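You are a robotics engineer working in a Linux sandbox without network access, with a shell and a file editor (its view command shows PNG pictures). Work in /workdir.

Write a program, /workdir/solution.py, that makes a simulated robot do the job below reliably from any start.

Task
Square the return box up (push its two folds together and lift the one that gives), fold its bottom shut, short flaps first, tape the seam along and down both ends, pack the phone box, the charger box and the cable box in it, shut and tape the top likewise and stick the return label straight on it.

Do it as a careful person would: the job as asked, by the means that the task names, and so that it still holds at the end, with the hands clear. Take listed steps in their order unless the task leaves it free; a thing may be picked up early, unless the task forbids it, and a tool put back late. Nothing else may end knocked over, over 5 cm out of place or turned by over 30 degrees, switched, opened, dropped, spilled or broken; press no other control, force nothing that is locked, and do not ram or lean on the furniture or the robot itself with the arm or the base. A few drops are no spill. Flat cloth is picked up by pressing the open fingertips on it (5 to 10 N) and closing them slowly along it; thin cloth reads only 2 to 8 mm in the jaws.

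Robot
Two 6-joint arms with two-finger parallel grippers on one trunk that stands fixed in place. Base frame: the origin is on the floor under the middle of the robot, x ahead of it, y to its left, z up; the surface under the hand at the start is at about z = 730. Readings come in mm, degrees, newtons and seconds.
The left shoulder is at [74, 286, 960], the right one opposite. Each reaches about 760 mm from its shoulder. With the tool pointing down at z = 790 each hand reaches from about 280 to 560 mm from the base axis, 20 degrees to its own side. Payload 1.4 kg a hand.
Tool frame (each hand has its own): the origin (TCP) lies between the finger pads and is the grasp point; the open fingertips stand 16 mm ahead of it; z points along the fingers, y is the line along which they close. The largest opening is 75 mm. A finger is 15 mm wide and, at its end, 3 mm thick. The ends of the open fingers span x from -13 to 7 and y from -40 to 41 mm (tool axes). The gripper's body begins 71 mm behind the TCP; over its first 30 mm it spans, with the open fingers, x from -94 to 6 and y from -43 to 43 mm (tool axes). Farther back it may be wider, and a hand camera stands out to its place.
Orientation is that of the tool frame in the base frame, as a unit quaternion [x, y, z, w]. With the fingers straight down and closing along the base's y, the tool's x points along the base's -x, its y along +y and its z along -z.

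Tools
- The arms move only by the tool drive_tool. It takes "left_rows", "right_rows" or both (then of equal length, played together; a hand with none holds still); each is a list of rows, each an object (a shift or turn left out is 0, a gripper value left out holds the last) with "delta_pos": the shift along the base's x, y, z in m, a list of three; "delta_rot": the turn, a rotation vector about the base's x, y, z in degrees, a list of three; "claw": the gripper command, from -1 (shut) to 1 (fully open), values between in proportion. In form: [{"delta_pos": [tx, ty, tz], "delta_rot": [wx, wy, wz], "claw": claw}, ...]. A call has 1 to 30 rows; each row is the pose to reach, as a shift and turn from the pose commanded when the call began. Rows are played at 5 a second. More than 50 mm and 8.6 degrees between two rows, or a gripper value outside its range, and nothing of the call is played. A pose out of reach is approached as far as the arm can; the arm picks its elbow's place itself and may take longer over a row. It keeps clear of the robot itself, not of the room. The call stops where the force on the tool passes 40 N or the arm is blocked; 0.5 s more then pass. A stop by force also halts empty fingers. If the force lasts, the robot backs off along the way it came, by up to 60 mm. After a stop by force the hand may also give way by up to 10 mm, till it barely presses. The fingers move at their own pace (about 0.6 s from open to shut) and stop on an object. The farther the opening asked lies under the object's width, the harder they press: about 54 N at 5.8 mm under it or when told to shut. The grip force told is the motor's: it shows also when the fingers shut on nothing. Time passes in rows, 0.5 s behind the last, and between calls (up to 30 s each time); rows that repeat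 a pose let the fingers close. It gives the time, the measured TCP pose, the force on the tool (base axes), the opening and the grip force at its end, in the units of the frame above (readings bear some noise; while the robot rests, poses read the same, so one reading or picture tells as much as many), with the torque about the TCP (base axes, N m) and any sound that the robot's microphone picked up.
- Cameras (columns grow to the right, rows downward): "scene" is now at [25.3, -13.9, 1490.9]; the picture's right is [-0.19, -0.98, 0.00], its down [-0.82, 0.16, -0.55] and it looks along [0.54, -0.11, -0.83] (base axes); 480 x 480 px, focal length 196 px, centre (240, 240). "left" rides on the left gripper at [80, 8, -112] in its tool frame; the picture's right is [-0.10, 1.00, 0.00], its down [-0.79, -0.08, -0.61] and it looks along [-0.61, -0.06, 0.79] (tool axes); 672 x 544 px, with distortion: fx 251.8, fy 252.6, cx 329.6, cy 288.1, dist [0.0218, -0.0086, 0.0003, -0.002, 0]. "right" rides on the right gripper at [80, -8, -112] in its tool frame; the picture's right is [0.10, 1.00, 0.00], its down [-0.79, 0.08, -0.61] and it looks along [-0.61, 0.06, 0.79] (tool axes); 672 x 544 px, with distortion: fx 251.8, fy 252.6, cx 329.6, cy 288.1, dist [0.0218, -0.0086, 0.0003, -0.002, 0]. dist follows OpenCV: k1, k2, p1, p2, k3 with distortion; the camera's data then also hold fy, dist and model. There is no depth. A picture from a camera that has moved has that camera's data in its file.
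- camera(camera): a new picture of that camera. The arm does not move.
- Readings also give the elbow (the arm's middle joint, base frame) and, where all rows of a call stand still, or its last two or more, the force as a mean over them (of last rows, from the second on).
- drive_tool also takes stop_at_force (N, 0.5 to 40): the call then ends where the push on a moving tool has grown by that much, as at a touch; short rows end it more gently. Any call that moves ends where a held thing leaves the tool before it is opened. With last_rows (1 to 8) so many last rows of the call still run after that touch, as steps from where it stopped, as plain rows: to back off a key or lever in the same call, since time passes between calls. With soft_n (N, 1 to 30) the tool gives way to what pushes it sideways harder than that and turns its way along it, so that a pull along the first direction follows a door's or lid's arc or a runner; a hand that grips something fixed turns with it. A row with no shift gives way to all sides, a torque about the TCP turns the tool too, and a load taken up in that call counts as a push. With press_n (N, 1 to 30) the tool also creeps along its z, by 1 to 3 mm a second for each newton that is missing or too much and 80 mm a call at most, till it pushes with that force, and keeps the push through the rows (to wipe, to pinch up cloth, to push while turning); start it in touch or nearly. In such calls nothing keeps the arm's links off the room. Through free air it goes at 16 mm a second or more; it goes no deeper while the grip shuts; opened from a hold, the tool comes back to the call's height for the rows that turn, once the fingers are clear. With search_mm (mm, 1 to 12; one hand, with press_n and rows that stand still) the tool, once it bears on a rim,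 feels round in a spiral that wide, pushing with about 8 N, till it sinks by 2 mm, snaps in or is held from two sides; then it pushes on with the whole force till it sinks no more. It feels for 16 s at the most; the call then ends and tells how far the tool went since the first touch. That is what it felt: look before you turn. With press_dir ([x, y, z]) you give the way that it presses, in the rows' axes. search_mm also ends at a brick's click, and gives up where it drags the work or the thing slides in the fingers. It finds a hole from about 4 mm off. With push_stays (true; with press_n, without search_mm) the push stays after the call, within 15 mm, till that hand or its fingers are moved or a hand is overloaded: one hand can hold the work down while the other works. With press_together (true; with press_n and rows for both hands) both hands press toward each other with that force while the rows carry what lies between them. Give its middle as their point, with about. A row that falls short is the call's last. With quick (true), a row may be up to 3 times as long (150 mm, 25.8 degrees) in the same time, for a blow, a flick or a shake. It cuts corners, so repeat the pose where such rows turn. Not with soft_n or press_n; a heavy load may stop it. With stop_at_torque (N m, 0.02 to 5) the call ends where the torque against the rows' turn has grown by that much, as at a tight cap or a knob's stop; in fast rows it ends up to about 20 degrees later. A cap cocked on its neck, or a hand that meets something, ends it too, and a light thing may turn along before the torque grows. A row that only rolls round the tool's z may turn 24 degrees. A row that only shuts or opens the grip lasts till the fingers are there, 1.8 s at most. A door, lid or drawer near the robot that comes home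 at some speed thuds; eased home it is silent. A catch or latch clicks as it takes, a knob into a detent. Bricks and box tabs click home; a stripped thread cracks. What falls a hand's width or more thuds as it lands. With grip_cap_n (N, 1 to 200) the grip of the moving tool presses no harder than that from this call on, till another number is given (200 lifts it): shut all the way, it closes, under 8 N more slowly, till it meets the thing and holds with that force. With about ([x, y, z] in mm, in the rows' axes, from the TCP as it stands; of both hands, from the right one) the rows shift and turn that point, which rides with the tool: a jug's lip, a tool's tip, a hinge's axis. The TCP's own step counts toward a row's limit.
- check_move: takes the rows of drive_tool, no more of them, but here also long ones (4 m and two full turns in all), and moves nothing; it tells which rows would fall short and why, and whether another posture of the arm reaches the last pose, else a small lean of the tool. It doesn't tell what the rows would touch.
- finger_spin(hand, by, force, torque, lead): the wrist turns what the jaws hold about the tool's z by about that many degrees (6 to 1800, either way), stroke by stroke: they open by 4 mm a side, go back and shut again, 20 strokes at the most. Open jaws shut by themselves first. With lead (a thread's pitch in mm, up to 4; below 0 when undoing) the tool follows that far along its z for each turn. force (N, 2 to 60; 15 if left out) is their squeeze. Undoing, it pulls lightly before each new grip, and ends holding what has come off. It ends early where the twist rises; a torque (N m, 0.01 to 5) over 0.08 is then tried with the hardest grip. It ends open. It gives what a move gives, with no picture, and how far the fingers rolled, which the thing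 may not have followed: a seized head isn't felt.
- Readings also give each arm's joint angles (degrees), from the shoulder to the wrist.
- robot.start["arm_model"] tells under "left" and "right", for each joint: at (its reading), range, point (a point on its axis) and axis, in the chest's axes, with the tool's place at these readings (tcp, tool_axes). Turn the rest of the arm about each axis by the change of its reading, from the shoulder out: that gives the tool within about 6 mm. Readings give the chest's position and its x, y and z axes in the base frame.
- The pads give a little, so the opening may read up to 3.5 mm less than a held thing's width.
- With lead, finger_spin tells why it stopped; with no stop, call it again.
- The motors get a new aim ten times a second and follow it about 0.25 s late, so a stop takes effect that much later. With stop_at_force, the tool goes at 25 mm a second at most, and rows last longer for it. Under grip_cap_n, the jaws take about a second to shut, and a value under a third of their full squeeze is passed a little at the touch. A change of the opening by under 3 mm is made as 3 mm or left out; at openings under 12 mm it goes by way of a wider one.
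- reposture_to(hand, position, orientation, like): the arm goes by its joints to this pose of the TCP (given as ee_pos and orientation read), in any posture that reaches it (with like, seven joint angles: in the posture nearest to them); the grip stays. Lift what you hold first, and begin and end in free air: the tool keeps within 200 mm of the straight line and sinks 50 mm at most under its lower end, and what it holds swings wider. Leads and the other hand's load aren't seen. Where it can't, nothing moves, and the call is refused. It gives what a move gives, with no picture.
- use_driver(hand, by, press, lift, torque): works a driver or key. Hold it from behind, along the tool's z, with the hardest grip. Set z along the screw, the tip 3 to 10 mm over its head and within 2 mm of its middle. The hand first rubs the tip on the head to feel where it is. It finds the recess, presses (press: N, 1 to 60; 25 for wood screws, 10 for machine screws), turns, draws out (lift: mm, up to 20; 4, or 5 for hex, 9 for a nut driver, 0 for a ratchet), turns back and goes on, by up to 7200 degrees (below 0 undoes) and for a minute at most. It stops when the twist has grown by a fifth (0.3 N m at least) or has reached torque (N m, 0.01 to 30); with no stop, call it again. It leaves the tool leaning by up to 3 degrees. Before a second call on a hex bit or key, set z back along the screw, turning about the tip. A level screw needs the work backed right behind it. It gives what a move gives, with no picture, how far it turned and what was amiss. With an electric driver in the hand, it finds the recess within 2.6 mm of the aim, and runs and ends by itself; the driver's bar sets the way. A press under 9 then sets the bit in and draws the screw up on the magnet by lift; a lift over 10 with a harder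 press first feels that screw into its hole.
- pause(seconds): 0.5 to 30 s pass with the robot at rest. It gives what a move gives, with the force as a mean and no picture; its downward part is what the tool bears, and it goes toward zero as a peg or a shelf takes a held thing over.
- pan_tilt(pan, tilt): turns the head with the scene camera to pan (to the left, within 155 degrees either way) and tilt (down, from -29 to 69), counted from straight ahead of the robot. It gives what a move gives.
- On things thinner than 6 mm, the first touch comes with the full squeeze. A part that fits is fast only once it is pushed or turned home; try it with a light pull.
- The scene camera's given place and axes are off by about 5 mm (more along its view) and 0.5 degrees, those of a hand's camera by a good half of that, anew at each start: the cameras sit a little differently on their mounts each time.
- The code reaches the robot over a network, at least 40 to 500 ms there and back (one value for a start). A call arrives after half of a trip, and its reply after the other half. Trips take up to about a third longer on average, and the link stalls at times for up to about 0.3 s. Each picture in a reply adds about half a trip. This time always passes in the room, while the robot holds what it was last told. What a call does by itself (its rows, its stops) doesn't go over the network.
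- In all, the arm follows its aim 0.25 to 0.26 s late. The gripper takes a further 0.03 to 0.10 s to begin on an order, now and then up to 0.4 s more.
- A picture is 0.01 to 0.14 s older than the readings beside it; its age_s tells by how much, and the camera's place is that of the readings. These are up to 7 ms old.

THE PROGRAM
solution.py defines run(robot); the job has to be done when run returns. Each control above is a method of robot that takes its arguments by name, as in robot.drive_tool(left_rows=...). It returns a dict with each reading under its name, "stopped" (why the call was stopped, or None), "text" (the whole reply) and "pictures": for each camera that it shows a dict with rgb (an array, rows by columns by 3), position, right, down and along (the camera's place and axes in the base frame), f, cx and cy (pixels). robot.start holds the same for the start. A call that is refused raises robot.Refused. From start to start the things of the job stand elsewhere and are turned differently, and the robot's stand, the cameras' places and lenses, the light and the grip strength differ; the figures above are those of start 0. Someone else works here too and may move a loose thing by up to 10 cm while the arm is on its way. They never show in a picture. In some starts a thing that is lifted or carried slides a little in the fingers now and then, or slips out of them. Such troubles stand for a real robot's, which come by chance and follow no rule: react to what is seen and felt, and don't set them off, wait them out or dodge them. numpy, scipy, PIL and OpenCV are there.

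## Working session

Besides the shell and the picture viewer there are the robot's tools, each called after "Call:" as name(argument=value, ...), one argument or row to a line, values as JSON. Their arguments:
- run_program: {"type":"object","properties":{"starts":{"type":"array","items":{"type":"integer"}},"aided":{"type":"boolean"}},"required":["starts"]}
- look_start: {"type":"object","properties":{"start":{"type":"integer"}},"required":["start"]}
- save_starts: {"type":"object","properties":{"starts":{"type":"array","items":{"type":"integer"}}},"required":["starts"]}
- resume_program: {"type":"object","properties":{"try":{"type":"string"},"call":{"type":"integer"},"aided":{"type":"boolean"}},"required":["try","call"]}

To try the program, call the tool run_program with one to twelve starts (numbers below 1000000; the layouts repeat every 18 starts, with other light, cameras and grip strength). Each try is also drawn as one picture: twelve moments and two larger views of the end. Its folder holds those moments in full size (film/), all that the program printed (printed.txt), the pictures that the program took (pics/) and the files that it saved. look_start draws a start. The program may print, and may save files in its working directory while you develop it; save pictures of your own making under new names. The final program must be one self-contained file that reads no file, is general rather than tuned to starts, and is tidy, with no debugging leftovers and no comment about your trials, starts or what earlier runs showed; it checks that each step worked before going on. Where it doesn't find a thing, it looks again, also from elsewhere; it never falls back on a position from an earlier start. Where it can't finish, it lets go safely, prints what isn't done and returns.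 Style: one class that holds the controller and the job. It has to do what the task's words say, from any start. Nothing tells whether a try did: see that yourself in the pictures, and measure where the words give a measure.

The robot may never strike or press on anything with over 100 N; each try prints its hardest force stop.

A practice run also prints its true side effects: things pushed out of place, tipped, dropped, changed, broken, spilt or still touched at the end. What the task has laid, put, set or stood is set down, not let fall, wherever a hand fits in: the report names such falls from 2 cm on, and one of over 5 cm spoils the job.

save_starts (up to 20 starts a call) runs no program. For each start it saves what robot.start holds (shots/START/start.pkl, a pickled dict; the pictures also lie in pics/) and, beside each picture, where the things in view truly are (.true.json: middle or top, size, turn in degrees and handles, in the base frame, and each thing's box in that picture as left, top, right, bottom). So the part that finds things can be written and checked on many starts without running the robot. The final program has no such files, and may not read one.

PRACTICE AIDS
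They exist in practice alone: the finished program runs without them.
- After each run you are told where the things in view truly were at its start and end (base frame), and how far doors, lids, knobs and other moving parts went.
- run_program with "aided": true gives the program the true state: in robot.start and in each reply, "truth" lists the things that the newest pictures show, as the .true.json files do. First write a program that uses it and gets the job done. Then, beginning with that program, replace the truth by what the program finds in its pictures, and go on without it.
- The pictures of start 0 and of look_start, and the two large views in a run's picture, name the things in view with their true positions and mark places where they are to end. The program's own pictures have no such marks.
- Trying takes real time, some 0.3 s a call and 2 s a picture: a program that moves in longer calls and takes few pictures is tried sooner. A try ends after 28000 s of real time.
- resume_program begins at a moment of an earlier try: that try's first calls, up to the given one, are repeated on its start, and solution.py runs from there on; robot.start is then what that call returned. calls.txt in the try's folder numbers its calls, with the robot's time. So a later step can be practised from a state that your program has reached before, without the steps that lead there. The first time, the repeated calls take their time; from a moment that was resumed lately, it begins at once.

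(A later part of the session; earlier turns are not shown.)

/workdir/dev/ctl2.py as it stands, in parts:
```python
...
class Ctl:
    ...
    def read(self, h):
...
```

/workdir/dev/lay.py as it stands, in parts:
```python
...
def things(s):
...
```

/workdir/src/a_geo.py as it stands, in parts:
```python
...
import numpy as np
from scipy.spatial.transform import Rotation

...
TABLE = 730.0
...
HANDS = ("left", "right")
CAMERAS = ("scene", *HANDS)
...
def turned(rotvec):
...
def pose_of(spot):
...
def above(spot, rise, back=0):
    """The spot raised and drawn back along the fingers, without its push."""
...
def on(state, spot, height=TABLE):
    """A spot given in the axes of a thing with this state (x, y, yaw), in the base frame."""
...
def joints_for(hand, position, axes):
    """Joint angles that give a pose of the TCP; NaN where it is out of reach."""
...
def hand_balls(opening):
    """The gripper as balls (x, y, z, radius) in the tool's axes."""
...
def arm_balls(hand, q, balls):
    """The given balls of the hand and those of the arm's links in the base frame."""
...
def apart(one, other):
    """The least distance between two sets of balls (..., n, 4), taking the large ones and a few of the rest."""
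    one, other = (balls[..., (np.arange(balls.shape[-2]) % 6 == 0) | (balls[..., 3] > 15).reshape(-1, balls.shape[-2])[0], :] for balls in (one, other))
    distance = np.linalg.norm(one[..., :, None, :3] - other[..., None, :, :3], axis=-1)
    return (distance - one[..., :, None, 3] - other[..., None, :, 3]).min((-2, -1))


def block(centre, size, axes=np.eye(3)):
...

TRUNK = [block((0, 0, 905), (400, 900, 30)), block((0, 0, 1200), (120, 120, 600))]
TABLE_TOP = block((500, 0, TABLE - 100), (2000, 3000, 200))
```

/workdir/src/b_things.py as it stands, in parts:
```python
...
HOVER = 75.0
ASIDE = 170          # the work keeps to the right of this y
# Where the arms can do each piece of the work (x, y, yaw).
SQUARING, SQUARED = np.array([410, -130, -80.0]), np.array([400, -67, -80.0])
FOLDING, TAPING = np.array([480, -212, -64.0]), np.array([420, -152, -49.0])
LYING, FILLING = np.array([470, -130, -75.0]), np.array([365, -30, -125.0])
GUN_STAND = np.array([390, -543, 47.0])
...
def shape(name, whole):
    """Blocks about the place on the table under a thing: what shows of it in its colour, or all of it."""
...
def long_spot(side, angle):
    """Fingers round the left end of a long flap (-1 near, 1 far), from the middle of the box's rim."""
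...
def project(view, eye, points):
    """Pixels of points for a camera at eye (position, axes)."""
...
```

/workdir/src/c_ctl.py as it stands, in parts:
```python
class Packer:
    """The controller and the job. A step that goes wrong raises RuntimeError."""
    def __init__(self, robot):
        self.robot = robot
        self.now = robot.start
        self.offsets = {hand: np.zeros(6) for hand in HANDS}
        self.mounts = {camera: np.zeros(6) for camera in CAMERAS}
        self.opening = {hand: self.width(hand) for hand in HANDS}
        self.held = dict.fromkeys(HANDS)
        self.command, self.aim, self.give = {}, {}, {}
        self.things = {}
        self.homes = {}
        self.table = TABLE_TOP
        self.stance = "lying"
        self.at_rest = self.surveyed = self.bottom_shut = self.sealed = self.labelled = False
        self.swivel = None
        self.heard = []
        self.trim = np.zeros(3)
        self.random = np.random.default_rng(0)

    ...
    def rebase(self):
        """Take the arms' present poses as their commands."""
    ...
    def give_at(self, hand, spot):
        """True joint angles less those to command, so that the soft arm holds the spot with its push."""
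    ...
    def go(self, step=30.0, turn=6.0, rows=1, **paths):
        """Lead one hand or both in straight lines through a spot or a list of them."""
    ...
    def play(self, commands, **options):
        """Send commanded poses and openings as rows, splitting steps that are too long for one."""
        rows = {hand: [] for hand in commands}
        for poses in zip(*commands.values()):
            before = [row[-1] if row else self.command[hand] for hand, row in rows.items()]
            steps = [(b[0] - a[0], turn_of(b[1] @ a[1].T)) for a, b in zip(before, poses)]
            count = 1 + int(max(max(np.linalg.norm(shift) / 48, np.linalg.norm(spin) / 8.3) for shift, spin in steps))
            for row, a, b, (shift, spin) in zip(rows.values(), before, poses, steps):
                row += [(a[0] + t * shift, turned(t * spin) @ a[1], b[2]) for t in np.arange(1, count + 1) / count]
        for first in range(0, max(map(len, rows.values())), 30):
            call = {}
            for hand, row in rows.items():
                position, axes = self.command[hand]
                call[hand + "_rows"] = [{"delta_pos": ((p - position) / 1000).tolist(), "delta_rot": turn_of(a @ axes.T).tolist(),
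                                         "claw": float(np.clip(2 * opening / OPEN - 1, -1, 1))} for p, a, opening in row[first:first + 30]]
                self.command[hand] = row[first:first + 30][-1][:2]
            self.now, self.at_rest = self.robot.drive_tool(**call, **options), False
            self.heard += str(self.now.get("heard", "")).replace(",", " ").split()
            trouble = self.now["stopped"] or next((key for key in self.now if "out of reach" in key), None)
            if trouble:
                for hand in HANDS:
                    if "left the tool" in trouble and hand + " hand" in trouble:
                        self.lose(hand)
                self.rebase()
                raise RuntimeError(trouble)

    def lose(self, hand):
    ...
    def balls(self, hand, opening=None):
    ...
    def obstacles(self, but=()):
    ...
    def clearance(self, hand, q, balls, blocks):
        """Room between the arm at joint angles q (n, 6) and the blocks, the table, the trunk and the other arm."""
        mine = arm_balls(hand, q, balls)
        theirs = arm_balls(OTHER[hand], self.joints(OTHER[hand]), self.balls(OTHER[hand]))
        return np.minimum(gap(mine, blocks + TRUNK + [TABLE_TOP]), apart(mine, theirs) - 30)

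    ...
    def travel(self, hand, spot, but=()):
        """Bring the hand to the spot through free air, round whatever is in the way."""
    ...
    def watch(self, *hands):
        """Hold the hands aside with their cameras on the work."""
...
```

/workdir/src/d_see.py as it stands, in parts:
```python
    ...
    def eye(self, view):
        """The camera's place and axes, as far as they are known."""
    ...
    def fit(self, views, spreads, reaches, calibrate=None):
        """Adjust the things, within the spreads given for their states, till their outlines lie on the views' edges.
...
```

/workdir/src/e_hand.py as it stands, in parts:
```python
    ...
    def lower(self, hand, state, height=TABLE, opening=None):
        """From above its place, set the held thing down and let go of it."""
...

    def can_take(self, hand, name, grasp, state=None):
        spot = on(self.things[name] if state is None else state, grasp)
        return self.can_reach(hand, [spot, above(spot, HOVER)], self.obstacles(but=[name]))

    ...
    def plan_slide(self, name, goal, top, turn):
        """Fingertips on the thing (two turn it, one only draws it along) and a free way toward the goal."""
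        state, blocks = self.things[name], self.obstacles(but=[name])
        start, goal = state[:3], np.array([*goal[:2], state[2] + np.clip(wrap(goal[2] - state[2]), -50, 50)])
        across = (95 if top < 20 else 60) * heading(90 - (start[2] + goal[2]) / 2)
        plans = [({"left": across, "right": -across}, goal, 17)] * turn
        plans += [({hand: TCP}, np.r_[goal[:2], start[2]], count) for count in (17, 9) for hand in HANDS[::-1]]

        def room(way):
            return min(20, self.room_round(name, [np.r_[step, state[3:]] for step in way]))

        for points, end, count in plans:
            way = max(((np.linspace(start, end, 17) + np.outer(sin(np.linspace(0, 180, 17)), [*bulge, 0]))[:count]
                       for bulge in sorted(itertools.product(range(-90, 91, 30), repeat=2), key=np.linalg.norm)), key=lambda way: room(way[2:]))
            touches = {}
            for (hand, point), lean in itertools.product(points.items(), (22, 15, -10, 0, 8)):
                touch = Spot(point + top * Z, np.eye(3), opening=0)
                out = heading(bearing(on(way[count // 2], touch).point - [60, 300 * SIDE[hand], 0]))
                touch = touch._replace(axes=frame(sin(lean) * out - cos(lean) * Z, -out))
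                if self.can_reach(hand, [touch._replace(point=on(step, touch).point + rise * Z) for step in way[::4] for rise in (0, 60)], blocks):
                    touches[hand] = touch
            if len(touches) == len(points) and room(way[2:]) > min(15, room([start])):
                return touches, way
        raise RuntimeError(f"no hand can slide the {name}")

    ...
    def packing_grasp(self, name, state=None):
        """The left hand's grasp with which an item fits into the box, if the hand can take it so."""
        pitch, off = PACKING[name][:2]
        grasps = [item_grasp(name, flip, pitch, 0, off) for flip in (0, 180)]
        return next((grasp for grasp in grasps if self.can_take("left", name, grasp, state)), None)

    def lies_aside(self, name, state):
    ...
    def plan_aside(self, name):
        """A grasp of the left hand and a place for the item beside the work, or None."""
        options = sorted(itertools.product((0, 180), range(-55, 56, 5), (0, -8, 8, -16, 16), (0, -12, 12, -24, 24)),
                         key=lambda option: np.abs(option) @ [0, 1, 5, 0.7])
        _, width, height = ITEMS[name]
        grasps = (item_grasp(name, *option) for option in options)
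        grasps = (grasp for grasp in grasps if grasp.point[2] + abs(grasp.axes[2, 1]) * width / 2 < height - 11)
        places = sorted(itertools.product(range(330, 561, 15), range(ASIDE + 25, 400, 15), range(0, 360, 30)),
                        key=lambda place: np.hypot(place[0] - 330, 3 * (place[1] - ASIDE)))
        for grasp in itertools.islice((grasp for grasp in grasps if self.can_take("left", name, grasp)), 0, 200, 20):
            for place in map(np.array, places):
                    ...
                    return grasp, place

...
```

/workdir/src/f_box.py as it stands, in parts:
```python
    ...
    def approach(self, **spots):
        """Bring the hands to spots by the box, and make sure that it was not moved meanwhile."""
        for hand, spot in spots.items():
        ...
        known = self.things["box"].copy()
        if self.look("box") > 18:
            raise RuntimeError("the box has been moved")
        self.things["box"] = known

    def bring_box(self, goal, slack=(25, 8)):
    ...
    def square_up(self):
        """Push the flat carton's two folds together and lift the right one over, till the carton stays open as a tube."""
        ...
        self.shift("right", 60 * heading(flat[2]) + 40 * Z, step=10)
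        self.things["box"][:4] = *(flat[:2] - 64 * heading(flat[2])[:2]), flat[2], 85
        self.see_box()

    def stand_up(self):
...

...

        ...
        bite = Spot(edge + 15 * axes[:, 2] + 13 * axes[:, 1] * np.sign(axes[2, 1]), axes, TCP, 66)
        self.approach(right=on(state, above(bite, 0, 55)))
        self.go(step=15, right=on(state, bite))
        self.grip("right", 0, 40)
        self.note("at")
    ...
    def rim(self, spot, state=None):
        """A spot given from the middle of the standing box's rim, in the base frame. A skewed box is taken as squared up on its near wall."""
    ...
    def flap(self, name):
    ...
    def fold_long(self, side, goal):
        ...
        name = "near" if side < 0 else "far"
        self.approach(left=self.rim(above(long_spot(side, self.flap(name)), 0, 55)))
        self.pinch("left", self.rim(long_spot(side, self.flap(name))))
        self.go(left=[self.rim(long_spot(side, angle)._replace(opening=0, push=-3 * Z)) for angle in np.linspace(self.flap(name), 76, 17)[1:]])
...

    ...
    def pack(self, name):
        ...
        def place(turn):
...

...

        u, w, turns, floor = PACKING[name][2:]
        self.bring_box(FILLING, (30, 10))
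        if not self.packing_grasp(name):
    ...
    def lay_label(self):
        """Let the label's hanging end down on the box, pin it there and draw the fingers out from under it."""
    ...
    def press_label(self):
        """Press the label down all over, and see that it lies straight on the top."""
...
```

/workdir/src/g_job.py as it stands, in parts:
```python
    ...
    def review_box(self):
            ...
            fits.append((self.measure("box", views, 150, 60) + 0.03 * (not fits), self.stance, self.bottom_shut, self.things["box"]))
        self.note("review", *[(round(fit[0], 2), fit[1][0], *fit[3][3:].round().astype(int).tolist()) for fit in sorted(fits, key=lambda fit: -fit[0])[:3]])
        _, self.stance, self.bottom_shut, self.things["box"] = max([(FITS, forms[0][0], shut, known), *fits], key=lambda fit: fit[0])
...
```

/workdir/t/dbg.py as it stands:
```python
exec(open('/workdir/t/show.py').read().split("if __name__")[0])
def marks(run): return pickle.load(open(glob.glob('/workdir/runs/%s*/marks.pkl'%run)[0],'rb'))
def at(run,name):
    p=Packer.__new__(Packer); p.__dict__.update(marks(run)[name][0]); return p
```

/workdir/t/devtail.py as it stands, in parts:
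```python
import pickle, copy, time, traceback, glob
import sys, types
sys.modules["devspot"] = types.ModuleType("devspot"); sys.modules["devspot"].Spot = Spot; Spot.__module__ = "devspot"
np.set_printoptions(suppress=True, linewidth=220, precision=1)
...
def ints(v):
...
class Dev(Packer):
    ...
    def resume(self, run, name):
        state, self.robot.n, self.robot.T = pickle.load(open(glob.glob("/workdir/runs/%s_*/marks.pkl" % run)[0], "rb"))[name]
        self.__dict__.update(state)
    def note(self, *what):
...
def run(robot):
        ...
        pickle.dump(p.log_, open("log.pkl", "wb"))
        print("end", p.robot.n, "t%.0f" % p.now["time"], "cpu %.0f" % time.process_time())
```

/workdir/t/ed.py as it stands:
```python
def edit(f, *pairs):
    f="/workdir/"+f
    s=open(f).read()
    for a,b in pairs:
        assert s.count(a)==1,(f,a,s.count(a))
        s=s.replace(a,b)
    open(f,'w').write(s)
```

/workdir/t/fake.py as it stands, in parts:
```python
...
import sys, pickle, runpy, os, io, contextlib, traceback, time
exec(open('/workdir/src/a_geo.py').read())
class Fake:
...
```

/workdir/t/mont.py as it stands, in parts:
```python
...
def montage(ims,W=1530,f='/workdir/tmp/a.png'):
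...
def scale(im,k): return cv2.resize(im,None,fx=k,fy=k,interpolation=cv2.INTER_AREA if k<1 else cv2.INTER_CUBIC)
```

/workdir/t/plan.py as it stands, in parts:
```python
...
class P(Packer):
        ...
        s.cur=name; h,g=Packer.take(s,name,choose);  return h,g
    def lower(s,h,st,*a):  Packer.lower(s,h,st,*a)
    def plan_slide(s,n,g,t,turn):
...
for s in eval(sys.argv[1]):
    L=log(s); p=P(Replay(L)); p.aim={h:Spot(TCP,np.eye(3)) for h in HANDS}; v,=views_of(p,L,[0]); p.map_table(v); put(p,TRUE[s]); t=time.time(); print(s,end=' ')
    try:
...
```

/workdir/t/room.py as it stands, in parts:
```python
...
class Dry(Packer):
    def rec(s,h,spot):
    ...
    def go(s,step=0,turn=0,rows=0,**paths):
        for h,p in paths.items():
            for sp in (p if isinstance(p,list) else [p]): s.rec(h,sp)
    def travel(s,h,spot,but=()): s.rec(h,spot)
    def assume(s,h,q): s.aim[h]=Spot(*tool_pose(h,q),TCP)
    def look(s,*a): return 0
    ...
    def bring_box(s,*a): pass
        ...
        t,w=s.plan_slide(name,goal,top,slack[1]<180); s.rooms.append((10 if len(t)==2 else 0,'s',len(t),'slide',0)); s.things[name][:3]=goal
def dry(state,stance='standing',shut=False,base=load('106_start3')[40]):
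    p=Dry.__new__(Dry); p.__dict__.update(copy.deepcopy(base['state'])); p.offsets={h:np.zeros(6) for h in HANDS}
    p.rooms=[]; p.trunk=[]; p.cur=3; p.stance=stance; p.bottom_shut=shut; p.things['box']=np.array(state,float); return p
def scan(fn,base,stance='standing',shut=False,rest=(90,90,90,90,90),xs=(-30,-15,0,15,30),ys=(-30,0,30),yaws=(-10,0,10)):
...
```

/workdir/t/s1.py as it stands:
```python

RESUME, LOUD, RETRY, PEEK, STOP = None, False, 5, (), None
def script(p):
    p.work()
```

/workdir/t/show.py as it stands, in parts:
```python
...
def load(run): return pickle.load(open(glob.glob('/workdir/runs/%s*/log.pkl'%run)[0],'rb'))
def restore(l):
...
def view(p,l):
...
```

```bash
cd /workdir/t && python3 - <<'E'
exec(open('ed.py').read())
edit('src/a_geo.py',('''    """The least distance between two sets of balls (..., n, 4), taking the large ones and a few of the rest."""
    one, other = (balls[..., (np.arange(balls.shape[-2]) % 6 == 0) | (balls[..., 3] > 15).reshape(-1, balls.shape[-2])[0], :] for balls in (one, other))
    distance = np.linalg.norm(one[..., :, None, :3] - other[..., None, :, :3], axis=-1)
    return (distance - one[..., :, None, 3] - other[..., None, :, 3]).min((-2, -1))
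''','''    """The least distance from one or many sets of balls (..., n, 4) to another set."""
    distance = (cdist(one[..., :3].reshape(-1, 3), other[:, :3]) - other[:, 3]).min(1)
    return (distance.reshape(one.shape[:-1]) - one[..., 3]).min(-1)
'''),("from scipy.spatial.transform","from scipy.spatial.distance import cdist\nfrom scipy.spatial.transform"))
edit('src/c_ctl.py',("apart(mine, theirs) - 30)","apart(mine, theirs) - self.elbow_room)"),
("        self.swivel = None\n","        self.swivel = None\n        self.elbow_room = 30\n"),
("""                self.rebase()
                raise RuntimeError(trouble)
""","""                self.elbow_room += 8 * ("other arm" in self.now["text"])
                self.rebase()
                raise RuntimeError(trouble)
"""))
edit('src/e_hand.py',("""            if len(touches) == len(points) and room(way[2:]) > min(15, room([start])):
""","""            arms = [[arm_balls(hand, joints_for(hand, *pose_of(touch._replace(point=on(step, touch).point))), hand_balls(0)) for hand, touch in touches.items()]
                    for step in way[::4]]
            crowded = len(touches) == 2 and min(apart(*pair) for pair in arms) < self.elbow_room + 12
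            if len(touches) == len(points) and not crowded and room(way[2:]) > min(15, room([start])):
"""))
edit('src/b_things.py',("SQUARING, SQUARED = np.array([410, -130, -80.0]), np.array([400, -67, -80.0])","SQUARING, SQUARED = np.array([425, -140, -86.0]), np.array([418, -45, -86.0])"),
("np.array([365, -30, -125.0])","np.array([355, 0, -119.0])"),("ASIDE = 170 ","ASIDE = 185 "))
edit('src/f_box.py',("self.bring_box(FILLING, (30, 10))","self.bring_box(FILLING, (20, 8))"),
("""        self.approach(right=on(state, above(bite, 0, 55)))
        self.go(step=15, right=on(state, bite))
""","""        self.approach(right=on(state, above(bite, 35, 55)))
        self.go(step=15, right=[on(state, above(bite, 0, back)) for back in (52, 0)])
"""),
("""flat[:2] - 64 * heading""","""flat[:2] - 95 * heading"""),
("""        if self.look("box") > 18:
            raise RuntimeError("the box has been moved")
        self.things["box"] = known
""","""        for cameras in (["scene"], CAMERAS):
            with contextlib.suppress(RuntimeError):
                if self.look("box", cameras) < 18:
                    self.things["box"] = known
                    return
            self.things["box"] = known.copy()
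        raise RuntimeError("the box has been moved")
"""),
("""        self.approach(left=self.rim(above(long_spot(side, self.flap(name)), 0, 55)))
""","""        ready = self.rim(above(long_spot(side, self.flap(name)), 0, 55))
        self.travel("left", ready) if side < 0 else self.approach(left=ready)
"""))
edit('src/e_hand.py',("range(330, 561, 15), range(ASIDE + 25, 400, 15)","range(330, 546, 15), range(ASIDE + 25, 420, 15)"),("3 * (place[1] - ASIDE)","2 * (place[1] - ASIDE)"))
edit('t/room.py',("""        for h,p in paths.items():
            for sp in (p if isinstance(p,list) else [p]): s.rec(h,sp)
""","""        paths={h:(p if isinstance(p,list) else [p]) for h,p in paths.items()}
        for i in range(max(map(len,paths.values()))):
            for h,p in paths.items(): s.rec(h,p[min(i,len(p)-1)])
            s.both()
    def both(s):
        q={h:joints_for(h,*pose_of(s.aim[h])) for h in HANDS}
        if not np.isnan(list(q.values())).any():
            s.aparts.append((round(float(apart(*[arm_balls(h,q[h]-s.give_at(h,s.aim[h]),hand_balls(s.opening[h])) for h in HANDS]))),s.rooms[-1][4]))
"""),("    def travel(s,h,spot,but=()): s.rec(h,spot)","    def travel(s,h,spot,but=()): s.rec(h,spot); s.both()"),
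("p.trunk=[];","p.trunk=[]; p.aparts=[(999,0)]; p.elbow_room=30; p.homes={};"))
edit('t/devtail.py',('''print("end", p.robot.n, "t%.0f" % p.now["time"], "cpu %.0f" % time.process_time())''','''print("end", p.robot.n, "t%.0f" % p.now["time"], "cpu %.0f" % time.process_time(), "pics", len(p.log_), T0, os.popen("date +%T").read().strip())'''),
("import sys, types\n","import sys, types, os\nT0 = os.popen('date +%T').read().strip()\n"),
('''"]).format''' if 0 else '''        self.__dict__.update(state)''','''        self.__dict__.update(state); self.at_rest = False'''))
edit('src/g_job.py',('''*[(round(fit[0], 2), fit[1][0], *fit[3][3:].round().astype(int).tolist()) for fit in sorted(fits, key=lambda fit: -fit[0])[:3]])''','''*["%.2f %s %s;" % (fit[0], fit[1][0], ints(fit[3][3:])) for fit in sorted(fits, key=lambda fit: -fit[0])[:2]])'''))
E
cat > t1.py <<'E'
exec(open('room.py').read())
def rep(name,fn,state,stance,shut,pre=None):
    p=dry(state,stance,shut); p.watch()
    p.things['gun']=GUN_STAND.copy()
    try: fn(p)
    except RuntimeError as e: print('ERR',e)
    print(name,shut,'room',min(p.rooms),'trunk',min(p.trunk),'apart',sorted(set(p.aparts))[:5])
def sq(p):
    p.slide=lambda *a:None; p.square_up()
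rep('square',sq,np.r_[SQUARING,2,0,0,0,0],'lying',False)
rep('stand',Packer.stand_up,np.r_[SQUARED,86,0,0,0,0],'lying',False)
for shut in (False,True):
    rep('crease',Packer.crease,np.r_[FOLDING,90,0,0,0,0],'standing',shut)
    rep('tape',Packer.tape,np.r_[TAPING,90,85,85,42,42],'standing',shut)
rep('lay',Packer.lay_down,np.r_[TAPING+[12,2,0],90,90,90,90,90],'standing',False)
def lab(p):
    p.swivel=0; p.lay_label(); p.press_label()
rep('label',lab,np.r_[TAPING+[12,2,0],90,90,90,90,90],'standing',True)
E
python3 t1.py; sed -i 's/L=log(s); p=P(Replay(L));/L=log(s); p=P(Replay(L)); p.at_rest=True;/' plan.py; python3 plan.py 'range(18)' | cut -c1-220
```

```text
square False room (25, 'r', 3, 'square_up', 1224) trunk (18, 1225) apart [(184, 1236), (191, 1232), (194, 1237), (228, 1232), (247, 1237)]
stand False room (14, 'r', 3, 'stand_up', 1272) trunk (-7, 1261) apart [(190, 1261), (193, 1265), (194, 1270), (207, 1261), (212, 1260)]
crease False room (8, 'r', 3, 'fold_shorts', 1329) trunk (27, 1350) apart [(-5, 1329), (12, 1350), (13, 1350), (14, 1350), (15, 1350)]
tape False room (5, 'r', 3, 'tape', 1415) trunk (4, 1443) apart [(68, 1449), (70, 1441), (78, 1441), (84, 1442), (85, 1432)]
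crease True room (15, 'l', 3, 'fold_long', 1350) trunk (-10, 1363) apart [(-6, 1329), (12, 1350), (13, 1350), (14, 1350), (15, 1350)]
tape True room (5, 'r', 3, 'tape', 1415) trunk (-23, 1442) apart [(65, 1449), (67, 1441), (70, 1441), (79, 1441), (84, 1432)]
lay False room (15, 'l', 3, 'lay_down', 1501) trunk (-37, 1501) apart [(151, 1504), (152, 1502), (152, 1504), (153, 1504), (154, 1504)]
label True room (10, 'l', 3, 'lay_label', 1597) trunk (-13, 1597) apart [(51, 1604), (58, 1602), (59, 1605), (68, 1601), (69, 1605)]
0 slide box 17 [ 425 -140  -90] room 49 r8  t4
1 slide box 17 [ 425 -140  -86] room 57 l15 r10  t3
2 slide box 17 [ 425 -140 -125] room 102 r8 slide box 17 [ 425 -140  -86] room 78 l15 r8  t3
3 slide box 17 [ 425 -140 -119] room 30 r8 slide box 17 [ 425 -140  -86] room 65 l15 r8  t5
4 slide box 17 [ 425 -140  -86] room 28 l8 r8  t4
5 slide cable 17 [491   1 -82] room 27 r22 ERR the items are still in the way t75
6 slide box 17 [ 425 -140  -94] room 48 r8 slide box 17 [ 425 -140  -86] room 78 l8 r8  t5
7 slide box 17 [ 425 -140 -106] room 30 r8 slide box 17 [ 425 -140  -86] room 33 l8 r8  t5
8 slide box 17 [ 425 -140 -109] room 22 r8 slide box 17 [ 425 -140  -86] room 27 l8 r8  t5
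9 slide box 17 [ 425 -140  -95] room 85 r8 slide box 17 [ 425 -140  -86] room 72 l8 r8  t5
10 ERR no hand can slide the cable t6
11 slide box 17 [ 425 -140  -98] room 71 r8 slide box 17 [ 425 -140  -86] room 88 l8 r8  t4
12 slide box 17 [ 425 -140 -103] room 17 r8 slide box 17 [ 425 -140  -86] room 37 l8 r8  t5
13 slide box 17 [ 425 -140 -116] room 35 r8 slide box 17 [ 425 -140  -86] room 39 l15 r8  t4
14 slide box 17 [ 425 -140  -77] room 28 r8 slide box 17 [ 425 -140  -86] room 56 l8 r8  t5
15 slide box 9 [ 438 -209 -172] room 50 r8 slide box 9 [ 401 -174 -172] room 38 r8 slide box 17 [ 425 -140 -122] room 22 l15 r8 slide box 17 [ 425 -140  -86] room 26 l15 r8  t8
16 slide box 17 [ 425 -140  -86] room 35 l22 r8  t4
17 slide box 17 [ 425 -140 -138] room 23 r8 slide box 17 [ 425 -140  -88] room 24 l15 r8  t4
```

```bash
cd /workdir/t && cat > t1.py <<'E'
exec(open('dbg.py').read())
L=load('106_start3'); ims=[]
for i in (0,40,41,5):
    l=L[i]; p=restore(l)
    if i<15: p.mounts=L[40]['state']['mounts']; p.offsets=L[40]['state']['offsets']
    v=view(p,l); im=(255*(v.rgb/255)**.5).astype(np.uint8).copy()
    pts=np.array([(200,y,920) for y in range(-450,451,15)]+[(x,s*450,920) for x in range(-200,200,15) for s in (1,-1)],float)
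    e=p.eye(v); pts=pts[(pts-e[0])@e[1][:,2]>30]
    for u in project(v,e,pts): cv2.circle(im,tuple(u.round().astype(int).tolist()),1,(0,255,0),-1)
    ims.append(cv2.resize(im,(672,544)) if l['camera']=='scene' else im)
montage([scale(i,.9) for i in ims])
E
python3 t1.py
```

```text
(no output)
```

View /workdir/tmp/a.png

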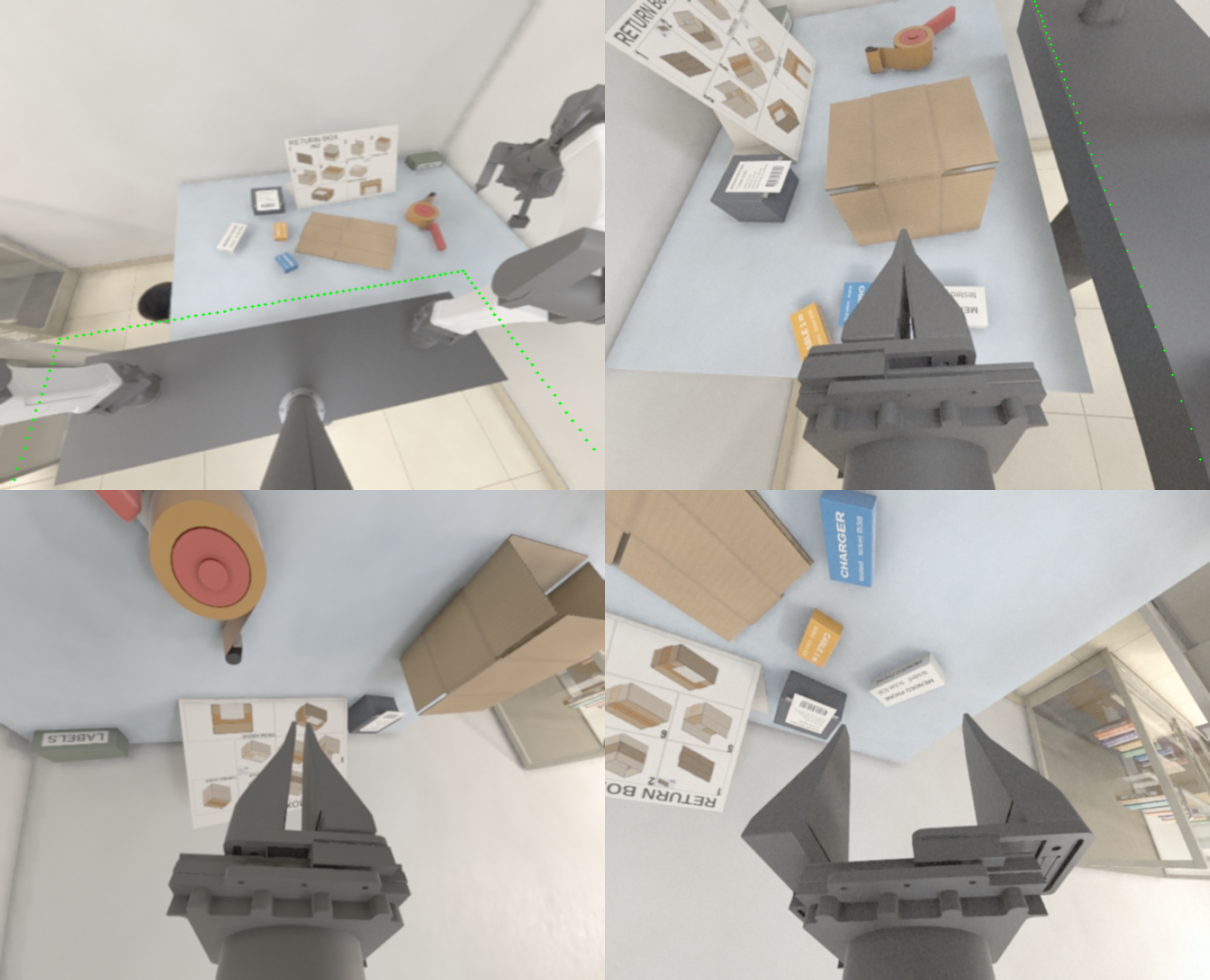

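```bash
cd /workdir/t && cat > t1.py <<'E'
exec(open('dbg.py').read())
L=load('106_start3')
def ray(i,u):
    l=L[i]; p=restore(l); p.mounts=L[40]['state']['mounts']; v=view(p,l); e=p.eye(v)
    return e[0], e[1]@np.r_[(np.array(u)-v.centre)/v.focal,1]
o1,d1=ray(0,(317.5,293)); 
for u in ((533,272),(637,533)):
  o2,d2=ray(40,u); t=np.linalg.solve(np.c_[d1[[0,2]],-d2[[0,2]]],(o2-o1)[[0,2]]); P=o1+t[0]*d1; print(P,o2)
for u in ((131,333),(358.7,286.3),(402,371.6),(44,468)):
    o,d=ray(0,u); print(o+d*(P[2]-o[2])/d[2])
o,d=ray(40,(611,542)); print('low',o+d*(P[0]-o[0])/d[0])
E
python3 t1.py
```

```text
[ 170.11 -306.49  831.62] [ 354.29  283.81 1109.4 ]
[ 165.79 -297.94  850.9 ] [ 354.29  283.81 1109.4 ]
[168.45 271.01 850.9 ]
[ 158.59 -436.77  850.9 ]
[ -76.36 -430.33  850.9 ]
[-70.3  437.24 850.9 ]
low [165.79 377.17 823.21]
```

```bash
cd /workdir/t && python3 - <<'E'
exec(open('ed.py').read())
edit('src/a_geo.py',("block((0, 0, 905), (400, 900, 30))","block((45, 0, 867), (250, 880, 44))"))
edit('src/b_things.py',("ASIDE = 185 ","ASIDE = 170 "),("np.array([355, 0, -119.0])","np.array([355, -5, -119.0])"))
edit('src/e_hand.py',('''        return next((grasp for grasp in grasps if self.can_take("left", name, grasp, state)), None)
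''','''        open_box = block((*FILLING[:2], TABLE + 80), (226, 176, 160), turned(FILLING[2] * Z))
        return next((grasp for grasp in grasps if self.can_take("left", name, grasp, state, [open_box] * (state is not None))), None)
'''),
('''    def can_take(self, hand, name, grasp, state=None):
''','''    def can_take(self, hand, name, grasp, state=None, more=()):
'''),
("[spot, above(spot, HOVER)], self.obstacles(but=[name]))","[spot, above(spot, HOVER)], [*self.obstacles(but=[name]), *more])"),
("range(330, 546, 15), range(ASIDE + 25, 420, 15)","range(330, 561, 15), range(ASIDE + 25, 420, 15)"))
edit('t/plan.py',("    def lower(s,h,st,*a):  Packer.lower(s,h,st,*a)","    def lower(s,h,st,*a):  print(s.cur[:2],*np.int32(st),end='; '); Packer.lower(s,h,st,*a)"))
E
python3 t1.py >/dev/null; python3 plan.py 'range(18)' | sed 's/slide box 17 \[ 425 -140//g' | cut -c1-220
```

```text
0 ph 330 210 180; ch 465 210 90; ca 555 225 90;   -90] room 49 r8  t4
1 ph 330 210 180; ch 330 300 180;   -86] room 57 l15 r0  t3
2 ch 330 300 60;  -125] room 102 r8   -86] room 78 l15 r8  t4
3 ph 330 210 0; ch 465 210 90; ca 555 225 270;  -119] room 30 r8   -86] room 65 l15 r8  t5
4 ph 330 240 180; ch 465 210 270; ca 525 285 300;   -86] room 28 l8 r8  t5
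5 ph 330 210 180; ch 465 210 90; slide cable 17 [491   1 -82] room 27 r22 ca 555 225 90;   -72] room 30 r8   -86] room 83 l8 r8  t5
6 ph 330 210 0; ch 465 210 90; ca 555 225 90;   -94] room 48 r8   -86] room 78 l8 r8  t5
7 ph 330 210 180; ch 465 210 90; ca 555 225 90;  -106] room 30 r8   -86] room 33 l8 r8  t5
8 ph 330 210 180; ch 465 210 90; ca 555 225 90;  -109] room 22 r8   -86] room 27 l8 r8  t5
9 ph 330 210 0; ch 465 210 270; ca 345 300 0;   -95] room 85 r8   -86] room 72 l8 r8  t5
10 ph 330 210 0; ch 465 210 90; ca 555 225 90; slide box 9 [ 387 -237 -122] room 33 r8   -86] room 27 l22 r8  t5
11 ph 330 210 0; ch 465 210 90; ca 555 225 90;   -98] room 71 r8   -86] room 88 l8 r8  t5
12 ph 330 210 180; ch 465 210 90; ca 555 225 90;  -103] room 17 r8   -86] room 37 l8 r8  t5
13 ph 330 210 180; ch 465 210 90; ca 555 225 90;  -116] room 35 r8   -86] room 39 l15 r8  t5
14 ph 330 210 180; ch 465 210 90; ca 555 225 90;   -77] room 28 r8   -86] room 56 l8 r8  t5
15 ph 330 210 180; ch 465 210 90; ca 555 225 270; slide box 9 [ 438 -209 -172] room 50 r8 slide box 9 [ 401 -174 -172] room 38 r8  -122] room 22 l15 r8   -86] room 26 l15 r8  t8
16 ph 330 210 180; ch 480 210 180; ca 330 300 0;   -86] room 35 l22 r8  t4
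17 ph 330 240 90; ch 420 210 90; ca 525 195 0;  -138] room 23 r8   -88] room 24 l15 r8  t4
```

```bash
cd /workdir && sed -i 's/None, False, 5, (), None/None, False, 3, (), None/' t/s1.py && ./mk s1
```

```text
1880 solution.py
```

Call:
run_program(
  starts=[2,4,5],
  aided=true,
)

```text
start 2: the program ran to its end; ended at 1174 s after 606 calls; force stops 0; side effects: wc carton back top is still touched; wc carton front top is still touched; wc gun is still touched; picture: runs/107_start2/film.png
truly, at the start (base frame, mm): return box middle [369.0, -13.0, 732.0], turned -125.0 degrees; phone box middle [421.0, 278.0, 745.0], turned -112.0 degrees; return box inside top [337.0, 10.0, 803.0], turned -125.0 degrees; charger box middle [587.0, -27.0, 747.0], turned -16.0 degrees; cable box middle [544.0, 250.0, 743.0], turned -77.0 degrees; return label middle [682.0, 88.0, 805.0], turned -92.0 degrees; return box left bottom flap middle [320.0, 53.0, 738.0], turned to 0.0 degrees (shut 90.0, open 0.0); return box right top flap middle [337.0, -192.0, 734.0], turned to -0.0 degrees (shut 90.0, open 0.0); return box front bottom flap middle [303.0, 34.0, 732.0], turned to 0.0 degrees (shut 90.0, open 0.0); red tape gun middle [539.0, -512.0, 759.0], turned 33.0 degrees; return box back top flap middle [355.0, -174.0, 741.0], turned to 0.0 degrees (shut 90.0, open 0.0); return box left wall middle [384.0, 8.0, 738.0], turned to 2.0 degrees (shut 90.0, open 0.0); return box right wall middle [274.0, -148.0, 734.0], turned to 2.0 degrees (shut 90.0, open 0.0); return box back wall middle [288.0, -127.0, 741.0], turned to 178.0 degrees (shut 90.0, open 0.0); return box left top flap middle [447.0, -37.0, 738.0], turned to 0.0 degrees (shut 90.0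, open 0.0); return box right bottom flap middle [211.0, -103.0, 734.0], turned to -0.0 degrees (shut 90.0, open 0.0)
truly, at the end (base frame, mm): return box middle [477.0, -110.0, 777.0], turned -50.0 degrees; return label middle [682.0, 88.0, 805.0], turned -92.0 degrees; return box left top flap middle [383.0, -110.0, 819.0], turned to 90.0 degrees (shut 90.0, open 0.0); return box left wall middle [360.0, -83.0, 777.0], turned to 89.8 degrees (shut 90.0, open 0.0); red tape gun middle [586.0, -355.0, 928.0], turned 126.0 degrees; return box front top flap middle [450.0, -133.0, 823.0], turned to 90.3 degrees (shut 90.0, open 0.0); return box back top flap middle [395.0, -180.0, 823.0], turned to 90.3 degrees (shut 90.0, open 0.0); return box back wall middle [368.0, -203.0, 777.0], turned to 90.2 degrees (shut 90.0, open 0.0); box leaflet middle [827.0, -255.0, 863.0], turned -89.0 degrees; label feeder middle [708.0, 87.0, 767.0], turned -92.0 degrees
truly, parts that move: return box left bottom flap turns from 90 (shut) to 0 (open) degrees: 0 at the start, 0 to 116.8 on the way, 89.7 at the end; return box right top flap turns from 90 (shut) to 0 (open) degrees: -0 at the start, -0 to 104.1 on the way, 90 at the end; return box front bottom flap turns from 90 (shut) to 0 (open) degrees: 0 at the start, -0.7 to 90.3 on the way, 90 at the end; return box back top flap turns from 90 (shut) to 0 (open) degrees: 0 at the start, -10.5 to 90.3 on the way, 90.3 at the end; return box left wall turns from 90 (shut) to 0 (open) degrees: 2 at the start, 2 to 135 on the way, 89.8 at the end; return box right wall turns from 90 (shut) to 0 (open) degrees: 2 at the start, 2 to 135 on the way, 89.8 at the end; return box back wall turns from 90 (shut) to 0 (open) degrees: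 178 at the start, 45 to 178 on the way, 90.2 at the end; return box left top flap turns from 90 (shut) to 0 (open) degrees: 0 at the start, -0.8 to 103.3 on the way, 90 at the end
@ survey0 0 gauge [2.1 2.4 0.9] share 0.85
@ square_up0 53 @ stand_up0 147 @ crease0 165 @ seal0 234 @ lay_down0 300 @ stand_up1 318 look#67 box  461 -131 -82 90 -1 0 4 -3 | err 17 1 11 180 -1 0 3 -4 | exp 3 1 1 | 0.95 86
@ phone0 336 @ charger0 353 @ cable0 370 @ crease1 387 @ seal1 472 look#102 box FAIL 428 -148 -49 90 92 92 88 88 | err 1 -1 -1 0 2 2 -2 -2 | exp 0 0 0 | 0.39 216
TROUBLE 489 RuntimeError('the box is not where it should be') ['seal:1481', 'tape:1423', 'look:1829', 'look:960']
   review 0.84 s 90 85 87 47 51; 0.79 s 90 91 92 93 85; l[-1 0 2] w54.4 r[1 0 2] w59.8
@ seal2 511 look#111 box FAIL 427 -148 -49 90 92 92 88 88 | err 0 -1 -1 0 2 2 -2 -2 | exp 0 0 0 | 0.37 204
TROUBLE 528 RuntimeError('the box is not where it should be') ['seal:1481', 'tape:1423', 'look:1829', 'look:960']
   review 0.84 s 90 85 85 49 54; 0.79 s 90 92 93 93 85; l[-1 2 0] w54.0 r[1 1 2] w60.0
@ seal3 550 look#120 box FAIL 427 -147 -50 90 92 92 88 88 | err 0 -1 -1 0 2 2 -2 -2 | exp 0 0 0 | 0.38 202
TROUBLE 567 RuntimeError('the box is not where it should be') ['seal:1481', 'tape:1423', 'look:1829', 'look:960']
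   review 0.84 s 90 85 85 50 55; 0.79 s 90 92 92 93 75; l[0 1 1] w54.2 r[1 1 2] w60.0
@ seal4 589 look#129 box FAIL 428 -149 -49 90 92 92 88 88 | err 0 -1 -1 0 2 2 -2 -2 | exp 0 0 0 | 0.37 205
TROUBLE 606 RuntimeError('the box is not where it should be') ['seal:1481', 'tape:1423', 'look:1829', 'look:960']
ERR 606 KeyboardInterrupt() [('script', 1880), ('work', 1665), ('attempt', 1859)]
end 606 t1173 cpu 52 pics 131 09:50:53 10:38:44

start 4: the program ran to its end; ended at 1207 s after 666 calls; force stops 0; side effects: none; picture: runs/107_start4/film.png
truly, at the start (base frame, mm): return box middle [341.0, -73.0, 732.0], turned -82.0 degrees; phone box middle [506.0, 110.0, 745.0], turned 86.0 degrees; return box inside top [302.0, -79.0, 803.0], turned -82.0 degrees; charger box middle [549.0, -111.0, 747.0], turned -92.0 degrees; cable box middle [376.0, 122.0, 743.0], turned -51.0 degrees; return label middle [632.0, 188.0, 805.0], turned -57.0 degrees; return box back wall middle [361.0, -211.0, 741.0], turned to 178.0 degrees (shut 90.0, open 0.0); return box back top flap middle [442.0, -200.0, 741.0], turned to 0.0 degrees (shut 90.0, open 0.0); return box back bottom flap middle [281.0, -223.0, 741.0], turned to 0.0 degrees (shut 90.0, open 0.0); return box left wall middle [337.0, -48.0, 738.0], turned to 2.0 degrees (shut 90.0, open 0.0); return box front top flap middle [421.0, -61.0, 732.0], turned to 0.0 degrees (shut 90.0, open 0.0); return box front bottom flap middle [260.0, -85.0, 732.0], turned to 0.0 degrees (shut 90.0, open 0.0); return box left top flap middle [414.0, -37.0, 738.0], turned to 0.0 degrees (shut 90.0, open 0.0); return box left bottom flap middle [261.0, -59.0, 738.0], turned to 0.0 degrees (shut 90.0, open 0.0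); red tape gun middle [473.0, -407.0, 759.0], turned 5.0 degrees; label feeder middle [654.0, 203.0, 767.0], turned -57.0 degrees
truly, at the end (base frame, mm): return box middle [483.0, -99.0, 777.0], turned -48.0 degrees; return label middle [447.0, -138.0, 825.0], turned -137.0 degrees; red tape gun middle [476.0, -403.0, 759.0], turned 2.0 degrees; return box back top flap middle [403.0, -172.0, 823.0], turned to 90.0 degrees (shut 90.0, open 0.0)
truly, parts that move: return box back wall turns from 90 (shut) to 0 (open) degrees: 178 at the start, 45 to 178 on the way, 90.2 at the end; return box back top flap turns from 90 (shut) to 0 (open) degrees: 0 at the start, -10.6 to 90.2 on the way, 90 at the end; return box back bottom flap turns from 90 (shut) to 0 (open) degrees: 0 at the start, -28.1 to 90.3 on the way, 90 at the end; return box left wall turns from 90 (shut) to 0 (open) degrees: 2 at the start, 2 to 135 on the way, 89.8 at the end; return box front top flap turns from 90 (shut) to 0 (open) degrees: 0 at the start, -18.2 to 90 on the way, 90 at the end; return box front bottom flap turns from 90 (shut) to 0 (open) degrees: 0 at the start, -0.6 to 90.3 on the way, 90 at the end; return box left top flap turns from 90 (shut) to 0 (open) degrees: 0 at the start, 0 to 103.3 on the way, 89.7 at the end; return box left bottom flap turns from 90 (shut) to 0 (open) degrees: 0 at the start, 0 to 116.7 on the way, 89.7 at the end
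@ survey0 0 gauge [-4.  -2.1  0.3] share 0.86
@ square_up0 53 look#33 box  416 -42 -88 86 1 3 -2 0 | err 21 -1 12 0 1 3 -2 0 | exp -4 -4 2 | 0.94 324
@ stand_up0 163 @ crease0 181 @ seal0 251 look#52 gun  386 -540 44 | err -9 -3 -1 | exp 5 4 0 | 0.72 138
@ lay_down0 317 @ stand_up1 335 look#67 box  481 -128 -74 90 -3 2 -1 -1 | err 20 4 12 180 -3 2 -2 -2 | exp 0 -1 0 | 0.93 76
@ phone0 353 @ charger0 370 look#75 charger  540 168 272 | err 3 0 0 | exp -46 42 -2 | 0.97 35
TROUBLE 373 RuntimeError('the charger cannot be taken where it lies') ['pack:1533', 'take:966', 'choose:1519']
   review 0.89 s 90 -1 0 -1 -1; 0.86 s 90 -1 0 -1 -1; l[-1 0 1] w74.9 r[1 1 2] w47.8
@ charger1 389 @ cable0 434 @ crease1 451 @ seal1 537 look#110 gun  388 -544 47 | err -9 -3 0 | exp 8 7 -1 | 0.70 138
@ peel_label0 603 @ lay_label0 621 @ press_label0 634 @ put_gun_back0 650 The box is folded, packed, taped and labelled.
end 666 t1207 cpu 48 pics 140 09:50:53 10:39:47

start 5: the program ran to its end; ended at 1446 s after 781 calls; force stops 0; side effects: none; picture: runs/107_start5/film.png
truly, at the start (base frame, mm): phone box middle [298.0, -109.0, 745.0], turned 94.0 degrees; return box inside top [457.0, -273.0, 803.0], turned -72.0 degrees; charger box middle [418.0, -69.0, 747.0], turned -60.0 degrees; cable box middle [571.0, -59.0, 743.0], turned -82.0 degrees; return label middle [655.0, -45.0, 805.0], turned -90.0 degrees; return box left bottom flap middle [413.0, -261.0, 738.0], turned to 0.0 degrees (shut 90.0, open 0.0); return box front bottom flap middle [417.0, -286.0, 732.0], turned to 0.0 degrees (shut 90.0, open 0.0); return box left wall middle [487.0, -237.0, 738.0], turned to 2.0 degrees (shut 90.0, open 0.0); return box back bottom flap middle [461.0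, -419.0, 741.0], turned to 0.0 degrees (shut 90.0, open 0.0); return box left top flap middle [561.0, -213.0, 738.0], turned to 0.0 degrees (shut 90.0, open 0.0); return box front top flap middle [572.0, -236.0, 732.0], turned to 0.0 degrees (shut 90.0, open 0.0); return box back wall middle [538.0, -394.0, 741.0], turned to 178.0 degrees (shut 90.0, open 0.0); return box back top flap middle [615.0, -369.0, 741.0], turned to 0.0 degrees (shut 90.0, open 0.0)
truly, at the end (base frame, mm): return box middle [477.0, -107.0, 777.0], turned -47.0 degrees; return label middle [655.0, -45.0, 805.0], turned -90.0 degrees; return box right top flap middle [465.0, -201.0, 819.0], turned to 89.9 degrees (shut 90.0, open 0.0); red tape gun middle [376.0, -548.0, 759.0], turned 46.0 degrees; return box right wall middle [490.0, -227.0, 777.0], turned to 89.8 degrees (shut 90.0, open 0.0); return box back top flap middle [397.0, -181.0, 823.0], turned to 90.2 degrees (shut 90.0, open 0.0); return box back wall middle [371.0, -205.0, 777.0], turned to 90.2 degrees (shut 90.0, open 0.0); return box front top flap middle [450.0, -132.0, 823.0], turned to 90.2 degrees (shut 90.0, open 0.0); box leaflet middle [797.0, -380.0, 863.0], turned -90.0 degrees; return box left top flap middle [382.0, -111.0, 819.0], turned to 89.9 degrees (shut 90.0, open 0.0); return box left wall middle [358.0, -85.0, 777.0], turned to 89.8 degrees (shut 90.0, open 0.0)
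truly, parts that move: return box left bottom flap turns from 90 (shut) to 0 (open) degrees: 0 at the start, 0 to 117.1 on the way, 89.7 at the end; return box front bottom flap turns from 90 (shut) to 0 (open) degrees: 0 at the start, -0.8 to 90.3 on the way, 90 at the end; return box left wall turns from 90 (shut) to 0 (open) degrees: 2 at the start, 2 to 135 on the way, 89.8 at the end; return box back bottom flap turns from 90 (shut) to 0 (open) degrees: 0 at the start, -27.4 to 90.3 on the way, 90 at the end; return box left top flap turns from 90 (shut) to 0 (open) degrees: 0 at the start, -0.7 to 103.3 on the way, 89.9 at the end; return box front top flap turns from 90 (shut) to 0 (open) degrees: 0 at the start, -23.6 to 90.3 on the way, 90.2 at the end; return box back wall turns from 90 (shut) to 0 (open) degrees: 178 at the start, 45 to 178 on the way, 90.2 at the end; return box back top flap turns from 90 (shut) to 0 (open) degrees: 0 at the start, -10.9 to 90.3 on the way, 90.2 at the end
@ survey0 0 gauge [ 3.4 -2.2  1. ] share 0.89
@ square_up0 53 TROUBLE 165 RuntimeError('the items are still in the way') ['square_up:1214', 'clear_table:1137']
   review 0.99 l 2 0 0 0 0; 0.96 l 2 0 0 0 0; l[-1 0 0] w75.0 r[1 0 2] w75.0
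@ square_up1 181 @ stand_up0 312 @ crease0 330 @ seal0 399 @ lay_down0 465 @ stand_up1 483 look#93 box  459 -134 -78 90 -3 1 -1 0 | err 21 4 12 180 -3 1 -2 -1 | exp 0 0 0 | 0.98 91
@ phone0 501 @ charger0 518 @ cable0 535 @ crease1 552 @ seal1 637 look#128 box FAIL 426 -148 -49 90 92 92 88 88 | err 1 1 -1 0 2 2 -1 0 | exp 0 0 0 | 0.53 227
TROUBLE 654 RuntimeError('the box is not where it should be') ['seal:1481', 'tape:1423', 'look:1829', 'look:960']
   review 0.91 s 90 84 85 47 49; 0.77 s 90 91 93 94 83; l[0 1 2] w54.5 r[0 1 3] w59.8
@ seal2 676 look#137 box FAIL 426 -149 -49 90 92 92 88 88 | err 0 1 -1 0 2 2 -2 -2 | exp 0 0 0 | 0.52 198
TROUBLE 693 RuntimeError('the box is not where it should be') ['seal:1481', 'tape:1423', 'look:1829', 'look:960']
   review 0.94 s 90 84 83 49 52; 0.83 s 90 91 92 92 85; l[-1 0 2] w54.5 r[1 1 1] w59.8
@ seal3 715 TROUBLE 781 RuntimeError('the tape does not cover the seam and both ends') ['seal:1483']
ERR 781 KeyboardInterrupt() [('script', 1880), ('work', 1665), ('attempt', 1859)]
end 781 t1444 cpu 57 pics 154 09:50:53 10:46:05
```

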